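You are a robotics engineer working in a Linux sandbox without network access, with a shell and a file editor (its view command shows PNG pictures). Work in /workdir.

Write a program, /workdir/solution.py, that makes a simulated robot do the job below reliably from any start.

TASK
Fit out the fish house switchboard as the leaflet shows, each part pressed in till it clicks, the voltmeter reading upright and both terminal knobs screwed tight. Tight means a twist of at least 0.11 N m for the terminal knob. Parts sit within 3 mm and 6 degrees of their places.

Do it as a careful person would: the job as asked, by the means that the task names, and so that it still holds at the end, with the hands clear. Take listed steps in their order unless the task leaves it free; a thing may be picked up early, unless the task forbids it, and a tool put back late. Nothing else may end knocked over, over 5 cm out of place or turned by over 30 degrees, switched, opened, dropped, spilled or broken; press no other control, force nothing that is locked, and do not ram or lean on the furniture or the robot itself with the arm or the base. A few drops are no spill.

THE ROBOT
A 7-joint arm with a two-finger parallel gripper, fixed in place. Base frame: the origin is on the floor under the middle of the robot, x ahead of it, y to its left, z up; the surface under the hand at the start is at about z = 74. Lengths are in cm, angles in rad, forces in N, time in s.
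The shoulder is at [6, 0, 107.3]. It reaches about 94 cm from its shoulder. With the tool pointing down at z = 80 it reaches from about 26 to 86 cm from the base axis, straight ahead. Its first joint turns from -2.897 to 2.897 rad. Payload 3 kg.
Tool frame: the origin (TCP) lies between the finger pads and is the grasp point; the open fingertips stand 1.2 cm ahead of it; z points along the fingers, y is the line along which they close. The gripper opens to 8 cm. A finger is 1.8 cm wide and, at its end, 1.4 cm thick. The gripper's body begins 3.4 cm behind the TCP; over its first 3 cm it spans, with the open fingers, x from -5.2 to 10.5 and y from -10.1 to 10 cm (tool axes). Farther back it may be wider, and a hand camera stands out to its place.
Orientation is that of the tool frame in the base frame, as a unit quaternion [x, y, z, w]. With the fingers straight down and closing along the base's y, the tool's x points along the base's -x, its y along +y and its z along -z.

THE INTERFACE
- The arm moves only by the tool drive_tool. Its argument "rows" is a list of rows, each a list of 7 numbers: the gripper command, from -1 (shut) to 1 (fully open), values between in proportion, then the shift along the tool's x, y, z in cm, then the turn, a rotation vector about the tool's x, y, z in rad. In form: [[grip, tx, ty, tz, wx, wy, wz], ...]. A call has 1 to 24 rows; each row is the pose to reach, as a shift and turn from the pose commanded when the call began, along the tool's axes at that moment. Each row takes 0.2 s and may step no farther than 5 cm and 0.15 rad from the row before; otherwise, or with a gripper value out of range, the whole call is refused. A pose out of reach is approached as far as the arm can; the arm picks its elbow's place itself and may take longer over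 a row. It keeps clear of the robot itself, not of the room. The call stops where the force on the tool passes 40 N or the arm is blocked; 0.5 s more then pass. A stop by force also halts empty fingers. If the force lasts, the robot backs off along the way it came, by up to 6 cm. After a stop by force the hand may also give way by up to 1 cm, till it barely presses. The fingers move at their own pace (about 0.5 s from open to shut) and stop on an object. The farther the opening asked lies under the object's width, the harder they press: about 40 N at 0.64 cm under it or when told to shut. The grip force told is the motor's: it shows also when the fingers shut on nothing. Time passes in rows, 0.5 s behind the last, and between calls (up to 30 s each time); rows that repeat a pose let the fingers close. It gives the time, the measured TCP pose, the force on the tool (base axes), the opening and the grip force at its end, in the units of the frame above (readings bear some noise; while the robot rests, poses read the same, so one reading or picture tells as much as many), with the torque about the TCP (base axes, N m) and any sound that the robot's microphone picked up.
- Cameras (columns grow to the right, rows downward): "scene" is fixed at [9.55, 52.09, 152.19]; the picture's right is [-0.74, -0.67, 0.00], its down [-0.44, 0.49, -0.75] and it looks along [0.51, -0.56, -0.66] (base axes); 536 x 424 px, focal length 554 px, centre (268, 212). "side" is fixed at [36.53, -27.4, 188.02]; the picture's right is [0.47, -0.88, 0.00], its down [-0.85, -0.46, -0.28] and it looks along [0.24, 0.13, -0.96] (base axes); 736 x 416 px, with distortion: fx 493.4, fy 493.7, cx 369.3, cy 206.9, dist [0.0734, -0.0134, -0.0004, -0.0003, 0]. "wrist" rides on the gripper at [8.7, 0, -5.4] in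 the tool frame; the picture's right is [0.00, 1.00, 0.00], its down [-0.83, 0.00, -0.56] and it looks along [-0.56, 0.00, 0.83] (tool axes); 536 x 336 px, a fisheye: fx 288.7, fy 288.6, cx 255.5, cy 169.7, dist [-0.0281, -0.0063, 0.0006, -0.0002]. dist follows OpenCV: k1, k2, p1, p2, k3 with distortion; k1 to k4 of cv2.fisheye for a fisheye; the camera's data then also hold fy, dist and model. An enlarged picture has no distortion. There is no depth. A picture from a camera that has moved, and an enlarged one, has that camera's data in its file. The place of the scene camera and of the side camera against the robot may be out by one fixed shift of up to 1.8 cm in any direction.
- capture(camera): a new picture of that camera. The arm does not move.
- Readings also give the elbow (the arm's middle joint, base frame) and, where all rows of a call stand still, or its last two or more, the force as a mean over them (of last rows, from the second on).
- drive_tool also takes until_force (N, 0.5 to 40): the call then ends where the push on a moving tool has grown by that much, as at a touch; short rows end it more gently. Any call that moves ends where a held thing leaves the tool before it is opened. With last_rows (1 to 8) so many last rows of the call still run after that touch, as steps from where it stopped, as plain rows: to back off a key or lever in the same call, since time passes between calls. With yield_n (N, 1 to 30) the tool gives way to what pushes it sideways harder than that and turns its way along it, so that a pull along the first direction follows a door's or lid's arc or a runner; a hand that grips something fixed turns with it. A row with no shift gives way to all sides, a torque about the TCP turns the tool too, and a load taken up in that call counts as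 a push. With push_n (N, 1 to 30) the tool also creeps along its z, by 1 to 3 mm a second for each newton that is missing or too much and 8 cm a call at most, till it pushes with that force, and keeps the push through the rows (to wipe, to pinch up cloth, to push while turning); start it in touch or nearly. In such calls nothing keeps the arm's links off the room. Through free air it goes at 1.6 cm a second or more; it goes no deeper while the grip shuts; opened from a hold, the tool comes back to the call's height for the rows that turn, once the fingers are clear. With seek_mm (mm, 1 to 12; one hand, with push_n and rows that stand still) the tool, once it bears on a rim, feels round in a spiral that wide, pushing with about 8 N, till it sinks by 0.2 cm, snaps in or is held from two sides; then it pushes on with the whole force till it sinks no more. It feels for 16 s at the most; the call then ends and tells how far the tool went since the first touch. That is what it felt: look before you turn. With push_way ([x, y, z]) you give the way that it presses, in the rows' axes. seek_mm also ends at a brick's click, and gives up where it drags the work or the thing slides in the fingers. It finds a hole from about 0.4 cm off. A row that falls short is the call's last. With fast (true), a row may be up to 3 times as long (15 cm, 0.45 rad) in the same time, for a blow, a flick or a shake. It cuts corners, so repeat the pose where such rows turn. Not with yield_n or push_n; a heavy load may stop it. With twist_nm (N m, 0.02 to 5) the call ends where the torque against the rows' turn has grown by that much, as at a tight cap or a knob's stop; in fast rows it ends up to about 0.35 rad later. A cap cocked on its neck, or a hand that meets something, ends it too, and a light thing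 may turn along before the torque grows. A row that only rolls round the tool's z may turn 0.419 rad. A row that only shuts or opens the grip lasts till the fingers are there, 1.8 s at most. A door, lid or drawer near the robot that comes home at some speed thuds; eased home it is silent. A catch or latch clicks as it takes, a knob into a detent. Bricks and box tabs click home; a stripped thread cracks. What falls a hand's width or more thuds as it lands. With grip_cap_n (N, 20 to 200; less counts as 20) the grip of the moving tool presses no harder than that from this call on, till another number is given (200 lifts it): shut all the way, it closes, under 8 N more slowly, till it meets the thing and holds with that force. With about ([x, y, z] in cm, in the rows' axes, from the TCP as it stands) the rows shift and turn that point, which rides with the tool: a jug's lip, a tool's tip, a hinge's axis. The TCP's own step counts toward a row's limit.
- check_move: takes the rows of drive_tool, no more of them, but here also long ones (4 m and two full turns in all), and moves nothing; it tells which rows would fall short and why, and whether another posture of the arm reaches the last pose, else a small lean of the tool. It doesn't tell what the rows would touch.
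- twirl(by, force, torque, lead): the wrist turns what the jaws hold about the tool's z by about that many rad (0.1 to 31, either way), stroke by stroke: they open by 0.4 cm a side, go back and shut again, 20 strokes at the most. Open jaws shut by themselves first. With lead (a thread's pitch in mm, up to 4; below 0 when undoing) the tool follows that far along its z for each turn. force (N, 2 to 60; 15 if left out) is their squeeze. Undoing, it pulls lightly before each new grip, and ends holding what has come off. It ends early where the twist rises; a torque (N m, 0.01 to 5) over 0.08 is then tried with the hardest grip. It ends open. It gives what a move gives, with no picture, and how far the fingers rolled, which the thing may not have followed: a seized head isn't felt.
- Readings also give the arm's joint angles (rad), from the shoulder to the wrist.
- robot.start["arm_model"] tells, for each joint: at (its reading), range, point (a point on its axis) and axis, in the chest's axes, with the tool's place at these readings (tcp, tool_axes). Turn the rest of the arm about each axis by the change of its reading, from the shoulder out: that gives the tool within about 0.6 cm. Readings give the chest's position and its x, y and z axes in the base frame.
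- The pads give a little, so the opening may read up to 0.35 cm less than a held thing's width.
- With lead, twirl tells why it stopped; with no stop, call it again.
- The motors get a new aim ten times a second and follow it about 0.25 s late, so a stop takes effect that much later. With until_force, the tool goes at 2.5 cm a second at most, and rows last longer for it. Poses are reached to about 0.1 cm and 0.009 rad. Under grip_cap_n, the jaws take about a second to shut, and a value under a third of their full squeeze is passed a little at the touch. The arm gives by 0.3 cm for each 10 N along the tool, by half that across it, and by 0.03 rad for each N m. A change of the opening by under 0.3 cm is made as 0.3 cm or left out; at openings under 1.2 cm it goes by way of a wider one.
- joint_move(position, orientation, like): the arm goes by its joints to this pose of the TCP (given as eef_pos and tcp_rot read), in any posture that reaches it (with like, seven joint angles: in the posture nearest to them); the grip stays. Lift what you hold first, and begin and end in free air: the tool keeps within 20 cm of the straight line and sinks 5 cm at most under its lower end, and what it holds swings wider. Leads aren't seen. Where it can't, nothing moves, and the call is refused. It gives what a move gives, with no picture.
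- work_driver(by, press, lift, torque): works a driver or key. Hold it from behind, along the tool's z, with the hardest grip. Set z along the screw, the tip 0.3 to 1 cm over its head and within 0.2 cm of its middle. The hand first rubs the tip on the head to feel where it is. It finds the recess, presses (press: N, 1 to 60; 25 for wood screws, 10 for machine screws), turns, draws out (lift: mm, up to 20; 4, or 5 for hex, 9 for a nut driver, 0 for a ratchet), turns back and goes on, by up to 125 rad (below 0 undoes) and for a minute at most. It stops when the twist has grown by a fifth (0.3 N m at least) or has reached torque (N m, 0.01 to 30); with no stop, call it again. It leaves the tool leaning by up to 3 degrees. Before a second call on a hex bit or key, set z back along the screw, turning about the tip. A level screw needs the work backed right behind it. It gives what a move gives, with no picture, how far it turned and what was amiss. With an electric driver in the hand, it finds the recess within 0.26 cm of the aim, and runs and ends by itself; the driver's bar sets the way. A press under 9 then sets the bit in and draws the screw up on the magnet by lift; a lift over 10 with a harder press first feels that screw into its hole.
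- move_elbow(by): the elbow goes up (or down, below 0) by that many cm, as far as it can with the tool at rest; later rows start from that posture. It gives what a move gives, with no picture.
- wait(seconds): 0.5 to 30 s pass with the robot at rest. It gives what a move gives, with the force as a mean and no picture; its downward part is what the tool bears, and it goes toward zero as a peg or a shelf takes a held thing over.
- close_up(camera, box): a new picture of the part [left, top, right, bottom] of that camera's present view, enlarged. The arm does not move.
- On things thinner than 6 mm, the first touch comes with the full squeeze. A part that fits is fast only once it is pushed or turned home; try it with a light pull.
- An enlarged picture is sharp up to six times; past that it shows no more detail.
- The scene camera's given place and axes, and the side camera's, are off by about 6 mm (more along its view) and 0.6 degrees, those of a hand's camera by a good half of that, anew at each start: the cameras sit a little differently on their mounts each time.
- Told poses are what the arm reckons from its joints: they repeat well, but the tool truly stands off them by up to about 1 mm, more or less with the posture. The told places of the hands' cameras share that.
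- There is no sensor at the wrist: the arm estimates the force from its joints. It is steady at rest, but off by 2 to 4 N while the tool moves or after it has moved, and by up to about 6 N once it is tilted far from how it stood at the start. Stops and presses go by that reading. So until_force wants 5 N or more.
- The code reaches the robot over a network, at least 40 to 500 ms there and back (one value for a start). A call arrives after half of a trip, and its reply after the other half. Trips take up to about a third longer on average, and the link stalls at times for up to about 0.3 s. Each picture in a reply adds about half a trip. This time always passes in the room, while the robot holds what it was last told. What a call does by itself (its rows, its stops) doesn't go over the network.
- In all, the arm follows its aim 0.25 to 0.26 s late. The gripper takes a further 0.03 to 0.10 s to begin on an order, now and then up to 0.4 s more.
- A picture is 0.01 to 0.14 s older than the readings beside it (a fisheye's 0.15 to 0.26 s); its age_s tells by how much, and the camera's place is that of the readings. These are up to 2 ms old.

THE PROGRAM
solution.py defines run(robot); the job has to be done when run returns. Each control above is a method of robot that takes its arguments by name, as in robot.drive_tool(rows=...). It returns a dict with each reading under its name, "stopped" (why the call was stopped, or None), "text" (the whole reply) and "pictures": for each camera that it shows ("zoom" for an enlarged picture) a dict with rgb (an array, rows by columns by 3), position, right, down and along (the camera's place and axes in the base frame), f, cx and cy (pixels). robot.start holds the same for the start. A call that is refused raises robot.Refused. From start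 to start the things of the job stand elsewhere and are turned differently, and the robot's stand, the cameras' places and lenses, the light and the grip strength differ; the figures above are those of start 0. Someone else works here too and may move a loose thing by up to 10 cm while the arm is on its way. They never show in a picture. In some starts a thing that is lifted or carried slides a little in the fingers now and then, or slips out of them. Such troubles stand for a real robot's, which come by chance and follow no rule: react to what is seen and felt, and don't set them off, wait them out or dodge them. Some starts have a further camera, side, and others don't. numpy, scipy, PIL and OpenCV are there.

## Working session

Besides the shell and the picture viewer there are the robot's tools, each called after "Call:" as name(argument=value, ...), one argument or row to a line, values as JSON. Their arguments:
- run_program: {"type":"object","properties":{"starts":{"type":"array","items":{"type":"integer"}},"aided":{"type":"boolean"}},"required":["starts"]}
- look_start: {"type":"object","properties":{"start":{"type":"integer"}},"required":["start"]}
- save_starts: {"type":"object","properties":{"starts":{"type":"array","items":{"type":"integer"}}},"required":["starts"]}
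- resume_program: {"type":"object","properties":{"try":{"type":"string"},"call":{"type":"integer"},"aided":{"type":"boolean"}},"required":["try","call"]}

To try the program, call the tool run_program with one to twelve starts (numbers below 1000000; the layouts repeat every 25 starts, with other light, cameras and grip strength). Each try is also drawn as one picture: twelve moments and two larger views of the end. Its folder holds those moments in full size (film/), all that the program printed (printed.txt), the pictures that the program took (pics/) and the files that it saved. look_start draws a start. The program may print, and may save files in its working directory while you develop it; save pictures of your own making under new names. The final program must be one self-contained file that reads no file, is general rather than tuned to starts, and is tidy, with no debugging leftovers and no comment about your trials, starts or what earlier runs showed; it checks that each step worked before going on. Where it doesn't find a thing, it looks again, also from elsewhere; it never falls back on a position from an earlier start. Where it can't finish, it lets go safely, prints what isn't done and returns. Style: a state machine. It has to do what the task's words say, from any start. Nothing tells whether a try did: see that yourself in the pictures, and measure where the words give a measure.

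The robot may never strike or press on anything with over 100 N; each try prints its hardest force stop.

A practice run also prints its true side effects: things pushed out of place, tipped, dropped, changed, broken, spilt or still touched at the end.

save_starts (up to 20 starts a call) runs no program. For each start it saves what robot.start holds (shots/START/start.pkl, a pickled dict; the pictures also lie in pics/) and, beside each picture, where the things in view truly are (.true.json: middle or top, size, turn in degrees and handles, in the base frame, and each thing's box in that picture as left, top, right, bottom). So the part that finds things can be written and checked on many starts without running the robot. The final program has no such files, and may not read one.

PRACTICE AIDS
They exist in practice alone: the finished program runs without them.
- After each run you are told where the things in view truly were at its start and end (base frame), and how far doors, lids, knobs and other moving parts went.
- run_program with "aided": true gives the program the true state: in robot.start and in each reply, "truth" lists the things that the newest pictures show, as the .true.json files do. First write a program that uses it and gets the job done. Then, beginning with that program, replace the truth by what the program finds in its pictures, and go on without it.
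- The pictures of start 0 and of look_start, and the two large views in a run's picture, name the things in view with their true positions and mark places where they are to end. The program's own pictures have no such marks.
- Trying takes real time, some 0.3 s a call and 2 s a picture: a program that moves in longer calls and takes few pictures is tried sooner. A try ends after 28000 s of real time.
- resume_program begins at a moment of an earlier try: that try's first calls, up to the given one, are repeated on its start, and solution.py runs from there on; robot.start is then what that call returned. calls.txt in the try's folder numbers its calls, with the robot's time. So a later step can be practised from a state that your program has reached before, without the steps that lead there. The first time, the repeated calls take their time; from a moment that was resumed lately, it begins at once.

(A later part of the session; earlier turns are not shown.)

```bash
cd /workdir && wc -l src/*.py && cat tmp/dev.sh && cat exp/drop.py && ls runs | tail -30
```

```text
   201 src/a_geom.py
   204 src/b_models.py
   345 src/c_vision.py
   107 src/d_arm.py
   153 src/e_hand.py
   202 src/f_room.py
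   198 src/g_finding.py
   319 src/h_planner.py
   137 src/i_scout.py
   401 src/j_job.py
  2267 total
cd /workdir; cat src/*.py exp/dev.py > solution.py; for l in "$@"; do echo "$l" >> solution.py; done; python -m pyflakes solution.py 2>/dev/null | head; python -c "import ast;ast.parse(open('solution.py').read())"

# ---- practice only: open the jaws somewhere on the way, to exercise the recovery
DROP=0.4; DROPPED=set(); RNG=[None]
_carry=Job.carry
def carry(j):
    hand,t=j.hand,j.transfer; key=len(j.room.fitted)+SKIPPED[0]; rng=RNG[0]
    if key in DROPPED or rng.random()>DROP: return _carry(j)
    hand.move(j.pilot.hover(hand.aim[None],j.load)[0])
    if not j.holding(): return _carry(j)
    tool=t.goal@inverse(j.held)
    over=j.pilot.hover(tool[None],j.load)[0] if t.onto=='bench' else raised(tool,j.kind.entry+LONGEST_SLIDE)
    stops=j.pilot.route(over,j.room.obstacles(),j.load,j.room.holes() if j.kind.family in('fuse','knob') else None)
    if not stops: return _carry(j)
    DROPPED.add(key)
    if stops[0][0][2,3]>hand.aim[2,3]: hand.glide_to(stops[0][0])
    n=rng.integers(len(stops)-1)
    if n: hand.swing_to(*stops[1])
    a,b=stops[n][1],stops[n+1][1]; f=rng.uniform(0.02,0.8); q=a+f*(b-a); T=hand.arm.forward(np.array([q,b]))[0]
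    hand.swing_to(T[0],q)
    d=T[1][:3,3]-T[0][:3,3]; d=unit(d)*min(np.linalg.norm(d),9)/3
    rows=[[g,*as_six(inverse(hand.aim)@pose(k*d)@hand.aim).tolist()] for k,g in((1,-1),(2,-1),(3,rng.choice([0.3,1.0]) if j.kind.family in('fuse','knob') else 1.0))]
    hand.note(j.robot.drive_tool(rows=rows)); hand.aim=hand.pose; hand.command_jaws(8); hand.set_jaws(8); j.held=None
    log('  DROP c%d'%DEV['calls'],j.kind.name,hand.pose[:3,3],'board',apply(inverse(j.room.board),hand.pose[:3,3]),hand.reply.get('heard','')); TRAIL.append('D%d'%DEV['calls'])
    return State.RECOVER
Job.carry=carry
SKIPPED=[0]
_run=Job.run
def jrun(j,state=State.FIND_BOARD):
    RNG[0]=np.random.default_rng(int(abs(j.hand.joints@[1e5,2e5,3e5,4e5,5e5,6e5,7e5]))+int(j.robot.start['pictures']['wrist']['rgb'].sum()))
    while True:
        _run(j,state)
        if j.room is None or len(j.room.fitted)>=len(STEPS) or SKIPPED[0]>=3: break
        TRAIL[:]=[t for t in TRAIL if t not in('NF','.')]+['SKIP:'+STEPS[len(j.room.fitted)][0].name]
        del STEPS[len(j.room.fitted)]; SKIPPED[0]+=1; j.journeys=j.searches=0; j.scout.leads=[]; state=State.CHOOSE
Job.run=jrun
034_start19
034_start20
034_start23
034_start4
034_start7
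034_start9
035_start26
035_start34
035_start36
035_start37
035_start40
035_start42
035_start43
035_start44
035_start45
035_start47
035_start48
035_start49
036_start50
036_start51
036_start52
036_start53
036_start54
036_start55
036_start56
036_start57
036_start58
036_start59
037_start52
038_start59
```

```bash
cd /workdir && cat src/j_job.py
```

```text
# ---------------------------------------------------------------- the job

BENCH_HEIGHT = 74.0
FIRST_VIEW, FIRST_BEARINGS = leaning((37, 0, BENCH_HEIGHT + 32), 180, 10), (0, -40, 40, -20, 20)
CALIBRATION_VIEWS = ((-14, 180, 50), (14, 180, 0), (14, 90, 0), (-14, 90, 50))
JOURNEYS_A_STEP, SEARCHES_A_STEP = 24, 3
TOUCH = 10.0
THREAD_PITCH, LEAST_TURN, MOST_TURN, KNOB_TWIST, LAST_TWIST = 1.0, 20.0, 120.0, 0.17, 0.35
SLOT_OFFSETS = [(0, y) for y in (0, 0.07, -0.07, 0.14, -0.14, 0.22, -0.22)] + [
    (x, y) for y in (0, 0.09, -0.09) for x in (0.12, -0.12)] + [(0, 0.31), (0, -0.31)]
SEAT_OFFSETS = [(0, 0)] + [tuple(r * turn(Z, yaw)[:2, 0]) for r in (0.16, 0.32) for yaw in (0, 180, 90, 270, 45, 225, 135, 315)]


class State(Enum):
    FIND_BOARD = auto()
    CALIBRATE = auto()
    SURVEY = auto()
    CHOOSE = auto()
    APPROACH = auto()
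    GRASP = auto()
    DRAG = auto()
    CARRY = auto()
    SET_DOWN = auto()
    STAND_IN_RACK = auto()
    ALIGN = auto()
    INSERT = auto()
    PRESS = auto()
    PRESS_ON_TOP = auto()
    SCREW = auto()
    CHECK = auto()
    PUT_BACK = auto()
    RECOVER = auto()
    FINISH = auto()
    DONE = auto()


class Job:
    """The state machine. Each state has a method of its name, which returns the next state."""

    def __init__(self, robot):
        self.robot, self.hand = robot, Hand(robot)
        self.room = self.pilot = self.planner = self.scout = None
        self.bearings = list(FIRST_BEARINGS)
        self.transfer = self.held = self.seated = None
        self.journeys = self.searches = 0
        self.is_fast = False

    def run(self, state=State.FIND_BOARD):
        while state is not State.DONE:
            try:
                state = getattr(self, state.name.lower())()
            except self.robot.Refused:
                state = State.DONE if state is State.FINISH else State.RECOVER
        for kind, _ in STEPS[len(self.room.fitted) if self.room else 0:]:
            print("Not fitted:", kind.name)

    @property
    def kind(self):
        return self.transfer.part.kind

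    @property
    def load(self):
        return Blocks(moved(self.kind.hull, self.held), LONGEST_SLIDE / 3)

    def holding(self):
        return self.held is not None and self.hand.opening > 0.2

    def travel(self, goals):
        """Goes to the first of the poses to which there is a way, and tells whether the hand arrived."""
        hand, world, load = self.hand, self.room.obstacles(), None if self.held is None else self.load
        shunned = self.room.holes() if load and self.kind.family in ("fuse", "knob") else None
        for goal in goals[:4]:
            stops = self.pilot.route(goal, world, load, shunned)
            if stops:
                up, over = stops[0][0], stops[-1][0]
                return ((up[2, 3] <= hand.aim[2, 3] or hand.glide_to(up))
                        and all(hand.swing_to(*stop) for stop in stops[1:])
                        and (over[2, 3] <= goal[2, 3] or hand.glide_to(goal)))
        return False

    def let_go(self, opening):
        """Takes the push off the part, opens the jaws and rises clear."""
        hand = self.hand
        hand.ease()
        hand.set_jaws(opening)
        self.held = None
        hand.move(raised(hand.aim, self.kind.top + 1.5))

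    # ---- getting to know the room

    def find_board(self):
        hand = self.hand
        if not self.bearings:
            return State.FINISH
        aloft = pose(hand.arm.shoulder * (1, 1, 0)) @ turn(Z, self.bearings.pop(0)) @ FIRST_VIEW
        hand.swing_to(aloft, hand.arm.solve(aloft)[0][0])
        view = hand.look()
        hand.lens.seating, hand.lens.gains = np.eye(4), bench_balance(view.raw)
        board = find_board(view, BENCH_HEIGHT)
        if board is None:
            return State.FIND_BOARD
        self.room = Room(board)
        self.pilot, self.scout = Pilot(hand, self.room), Scout(hand, self.room)
        self.planner = Planner(self.pilot)
        return State.CALIBRATE

    def calibrate(self):
        hand, room, views = self.hand, self.room, []
        for x, facing, tilt in CALIBRATION_VIEWS:
            target = apply(room.board, (x, 0, 0))
            if self.travel(self.pilot.viewpoints(target, 24, facing, [tilt])):
                views.append(hand.look(apply(room.board, (x / 2, 0, 0)), 17))
        if len(views) < 3 or min(calibrate(hand.lens, room, views, reach, 0.5) for reach in (1.2, 0.3)) < 0.7:
            self.room = None
            return State.FIND_BOARD
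        hand.lens.gains = np.median([bench_balance(view.raw) for view in views], 0)
        self.scout.plan_search(NEAR_SPOTS, 36)
        return State.SURVEY

    def survey(self):
        scout = self.scout
        lead = scout.next_lead()
        if lead is None:
            if scout.knows_all() or self.searches >= SEARCHES_A_STEP:
                return State.CHOOSE
            self.searches += 1
            scout.plan_search(ALL_SPOTS, 24 + 4 * self.searches, board_too=True)
            return State.SURVEY
        self.hand.command_jaws(FULL_OPENING)
        if self.travel(self.pilot.viewpoints(*lead, facing=180 if self.room.leaflet is None else None)):
            scout.take_stock(lead[0])
        return State.SURVEY

    # ---- taking a part

    def choose(self):
        room = self.room
        if len(room.fitted) == len(STEPS) or self.journeys >= JOURNEYS_A_STEP or room.rack is None:
            return State.FINISH
        kind, seat = STEPS[len(room.fitted)]
        self.journeys += 1
        self.transfer = self.planner.next_journey([part for part in room.loose if part.kind is kind], room.board @ seat)
        if self.transfer:
            return State.APPROACH
        if self.searches >= SEARCHES_A_STEP:
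            return State.FINISH
        room.loose.clear()
        self.searches += 1
        self.scout.plan_search(NEAR_SPOTS, 32)
        return State.SURVEY

    def approach(self):
        """Hovers over the part and makes sure that it is still as the plan has it."""
        transfer = self.transfer
        planned, grasp = transfer.part, transfer.grasp
        self.hand.command_jaws(grasp.opening)
        if not self.travel(self.pilot.hover(grasp.tool[None])):
            return self.back_off()
        part = self.scout.look_again(planned)
        if part is None:
            self.scout.look_round(planned.middle)
            return State.SURVEY
        change = part.pose @ inverse(planned.pose)
        if (part.kind is not planned.kind or np.linalg.norm(part.middle - planned.middle) > 0.6
                or np.linalg.norm(as_six(change)[3:]) > 0.1):
            return State.CHOOSE
        transfer.part, grasp.tool = part, change @ grasp.tool
        transfer.goal = change @ transfer.goal if transfer.onto == "drag" else transfer.goal
        return State.DRAG if transfer.onto == "drag" else State.GRASP

    def grasp(self):
        hand, part, grasp = self.hand, self.transfer.part, self.transfer.grasp
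        feels_floor = FINGER_BLOCKS.lowest(grasp.tool[None])[0] < part.floor + 0.1
        if not hand.glide_to(self.pilot.hover(grasp.tool[None])[0]):
            return self.back_off()
        touched = not hand.glide_to(raised(grasp.tool, 0.25 * feels_floor), 1.0, until_force=TOUCH)
        if feels_floor and not touched:
            touched = hand.feel_down(grasp.tool[2, 3] - 0.65, 0.45)
        miss = hand.pose[:3, 3] - grasp.tool[:3, 3]
        if np.linalg.norm(miss[:2]) > 0.3 or abs(miss[2]) > 0.25:
            return self.back_off()
        floor_error = miss[2] * feels_floor
        if touched:
            hand.move(raised(grasp.tool, miss[2] + (0.02 if feels_floor else 0.1)))
        hand.set_jaws(0)
        if hand.opening < 0.25 or (grasp.width and not -0.4 < hand.opening - grasp.width < 0.15):
            hand.set_jaws(grasp.opening)
            return self.back_off()
        self.held = centred(inverse(hand.pose) @ raised(part.pose, floor_error), part.kind, grasp.width)
        self.room.loose.remove(part)
        return State.CARRY

    def drag(self):
        hand, transfer = self.hand, self.transfer
        tool = transfer.grasp.tool
        if (hand.glide_to(self.pilot.hover(tool[None])[0]) and hand.glide_to(raised(tool, 0.4), 1.0, until_force=TOUCH)
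                and hand.feel_down(tool[2, 3] - 1.0, 0.3)):
            hand.move(pose((*hand.aim[:2, 3], hand.pose[2, 3] - 0.4), hand.aim[:3, :3]), 0.25)
            hand.move(pose((transfer.goal - transfer.part.pose)[:3, 3]) @ hand.aim, 0.5, until_force=2 * TOUCH)
        self.planner.tried.append(transfer.part.middle)
        return self.back_off()

    def back_off(self):
        """Rises from a part that the jaws didn't take, and has its surroundings looked at anew."""
        self.planner.failed.append(self.transfer.grasp.tool)
        self.hand.move(self.pilot.hover(self.hand.aim[None])[0])
        if self.transfer.part in self.room.loose:
            self.room.loose.remove(self.transfer.part)
        self.scout.look_round(self.transfer.part.middle)
        return State.SURVEY

    def carry(self):
        hand, transfer = self.hand, self.transfer
        hand.move(self.pilot.hover(hand.aim[None], self.load)[0])
        tool = transfer.goal @ inverse(self.held)
        over = (self.pilot.hover(tool[None], self.load)[0] if transfer.onto == "bench"
                else raised(tool, self.kind.entry + LONGEST_SLIDE))
        arrived = self.holding() and self.travel([over])
        if not self.holding():
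            return State.RECOVER
        if not arrived:
            return State.PUT_BACK
        return {"bench": State.SET_DOWN, "rack": State.STAND_IN_RACK, "board": State.ALIGN}[transfer.onto]

    # ---- putting it down

    def set_down(self):
        hand, transfer = self.hand, self.transfer
        tool = transfer.goal @ inverse(self.held)
        if not hand.move(raised(tool, 0.3), 1.0, until_force=TOUCH):
            hand.feel_down(tool[2, 3] - 0.9, 0.55)
        if not self.holding():
            return State.RECOVER
        if hand.pose[2, 3] > tool[2, 3] + LONGEST_SLIDE:
            self.planner.taken.append(transfer.goal[:3, 3])
            return State.PUT_BACK
        self.let_go(transfer.grasp.opening)
        part = Part(self.kind, transfer.goal)
        self.planner.tried.append(part.middle)
        if part.is_at_rest:
            self.room.loose.append(part)
        else:
            self.scout.look_round(part.middle)
        return State.SURVEY if self.scout.leads else State.CHOOSE

    def put_back(self):
        """Picks a free spot of the bench for a part that can't go where it was meant to."""
        self.journeys += 1
        self.hand.move(self.pilot.hover(self.hand.aim[None], self.load)[0])
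        transfer = self.planner.putting_back(self.transfer, self.held)
        if transfer is None or self.journeys > JOURNEYS_A_STEP + 3:
            return State.RECOVER
        self.transfer = transfer
        return State.CARRY

    def lower(self, tool, offset):
        """Lowers the part, a little off a tool pose, till something bears it. Tells how far over that pose it stays."""
        hand, kind = self.hand, self.kind
        trial = pose(self.transfer.goal[:3, :2] @ offset) @ tool
        clear = raised(trial, kind.entry + 0.3)
        rising = [raised(hand.aim, max(0, clear[2, 3] - hand.aim[2, 3]))]
        hand.drive(rising + [clear] * 2 + straight(clear, raised(trial, kind.entry - 0.5), 0.2))
        if self.holding() and hand.pose[2, 3] - tool[2, 3] < kind.entry - 0.06:
            hand.sink(tool[2, 3] + kind.catch + 0.08)
        return hand.pose[2, 3] - tool[2, 3]

    def probe(self, tool, offsets):
        """Tries one offset after another, and tells whether the part sank in instead of bearing on a rim.

        A part that stays only a little over its catch counts as sunk in where it stays clearly higher beside that spot.
        """
        kind, heights = self.kind, {}
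        for offset in offsets:
            heights[offset] = self.lower(tool, offset)
            if not self.holding():
                return False
            if heights[offset] < kind.entry - min(0.7, (kind.entry - kind.catch) / 2):
                return True
            best = min(heights, key=heights.get)
            if self.transfer.onto == "board" and heights[best] < min(max(heights.values()) - 0.11, kind.catch + 0.25):
                if best == offset or self.lower(tool, best) < heights[best] + 0.05:
                    return self.holding()
                del heights[best]
        return False

    def stand_in_rack(self):
        """Makes sure that the fuse hasn't slid and that the rack hasn't moved, and sets the fuse into its slot."""
        slot = self.transfer.goal[:3, 3]
        view = self.hand.look(slot, 7)
        held, support = seen_in_hand(view, self.kind, self.held)
        if support > 0.6 and np.linalg.norm((held - self.held)[:3, 3]) > 0.3:
            self.held = held
        _, fit = refine(RACK, [view], self.room.rack, on_a_level(0.5, 3), 0.4,
                        blockers=lambda _: moved(self.kind.solids, view.tool @ self.held))
        if fit.support < 0.35 or not self.probe(self.transfer.goal @ inverse(self.held), SLOT_OFFSETS):
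            self.scout.look_round(slot)
            return State.PUT_BACK if self.holding() else State.RECOVER
        self.let_go(self.transfer.grasp.opening)
        self.room.loose.append(Part(self.kind, self.transfer.goal))
        return State.CHOOSE

    # ---- fitting it

    def align(self):
        """Measures, in one picture, how the part sits in the jaws and where its seat is."""
        hand, kind, transfer = self.hand, self.kind, self.transfer
        view = hand.look(apply(hand.aim @ self.held, (0, 0, -0.5 - kind.depth / 2)), kind.radius + 2)
        held, support = seen_in_hand(view, kind, self.held)
        if support > 0.5:
            self.held = held
        elif kind.family not in ("fuse", "cover"):
            return State.PUT_BACK
        if np.linalg.norm((self.held - transfer.held)[:3, 3]) > 0.5:
            return State.PUT_BACK
        in_the_way = moved(kind.solids, view.tool @ self.held) + [s for part in self.room.fitted for s in part.hull]
        spot = apply(inverse(self.room.board), transfer.goal[:3, 3])
        board, fit = refine(BOARD, [view], self.room.board, [0.07, 0.07, 0.04, 0.001, 0.001, 0.002], 0.15,
                            middle=spot, blockers=lambda _: in_the_way)
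        goal = board @ inverse(self.room.board) @ transfer.goal if fit.support > 0.5 else transfer.goal
        self.seated = goal @ inverse(self.held)
        if self.pilot.hand_gaps(raised(self.seated, 0.45)[None], hand.opening, self.room.obstacles())[0] < 0.05:
            return State.PUT_BACK
        return State.INSERT

    def insert(self):
        self.hand.clicked = False
        if not self.probe(self.seated, SEAT_OFFSETS):
            return State.PUT_BACK if self.holding() else State.RECOVER
        return State.SCREW if self.kind.family == "knob" else State.PRESS

    def press(self):
        self.is_fast = self.hand.press()
        self.let_go(self.transfer.grasp.width + RELEASE)
        return State.CHECK if self.is_fast else State.PRESS_ON_TOP

    def press_on_top(self):
        """Presses with the shut fingertips, which bear more than a grip does."""
        hand, goal = self.hand, self.transfer.goal
        touching = pose(apply(goal, (self.kind.top + TIP) * Z), hand.aim[:3, :3])
        hand.move(raised(touching, self.kind.entry + 1))
        hand.set_jaws(0)
        hand.feel_down(touching[2, 3] - 0.5, 0.5)
        self.is_fast = hand.press()
        hand.move(raised(touching, self.kind.entry + 1))
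        return State.CHECK

    def screw(self):
        """Turns the knob till the twist rises twice in a row, and gives it a last firm turn. One that binds early is undone."""
        hand, turned, binds = self.hand, 0.0, 0
        start = hand.pose[:3, 3]
        hand.move(raised(hand.aim, start[2] - hand.aim[2, 3] - 0.15))
        while binds < 2 and turned < MOST_TURN and hand.opening > 1:
            rolled, bound = hand.twirl(15, KNOB_TWIST, THREAD_PITCH)
            turned, binds = turned + max(rolled, 1), (binds + 1) * bound
            hand.move(pose(start - min(turned * THREAD_PITCH / (20 * np.pi), self.kind.catch) * Z, hand.aim[:3, :3]))
        self.is_fast = binds == 2 and turned > LEAST_TURN
        if self.is_fast:
            hand.tighten(32, LAST_TWIST)
        elif hand.opening > 1:
            hand.twirl(-min(turned + 3, 25), LAST_TWIST, THREAD_PITCH)
        self.let_go(self.transfer.grasp.opening)
        return State.CHECK

    def check(self):
        """Counts a part as fitted only if it clicked or went tight. Any other is taken up again."""
        if self.is_fast:
            self.room.fitted.append(Part(self.kind, self.transfer.goal))
            self.journeys = self.searches = 0
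            self.planner.failed.clear()
            self.planner.tried.clear()
        else:
            self.room.loose.append(Part(self.kind, raised(self.transfer.goal, self.kind.catch)))
        return State.CHOOSE

    # ---- when things go wrong, and at the end

    def recover(self):
        """Lays down what the hand may hold, and has the part looked for round the hand."""
        hand = self.hand
        self.journeys += 1
        if self.room is None:
            return State.FIND_BOARD
        hand.aim = hand.pose
        if self.holding():
            hand.move(raised(hand.aim, self.room.bench - self.load.lowest(hand.aim[None])[0] - 0.5), 0.5, until_force=TOUCH)
            self.let_go(self.transfer.grasp.opening)
        self.held = None
        self.scout.look_round(hand.pose[:3, 3])
        return State.SURVEY if self.journeys < JOURNEYS_A_STEP else State.FINISH

    def finish(self):
        self.hand.command_jaws(FULL_OPENING)
        if self.room:
            self.travel(self.pilot.viewpoints(self.room.on_bench(0, -16), 36))
        return State.DONE


def run(robot):
    Job(robot).run()
```

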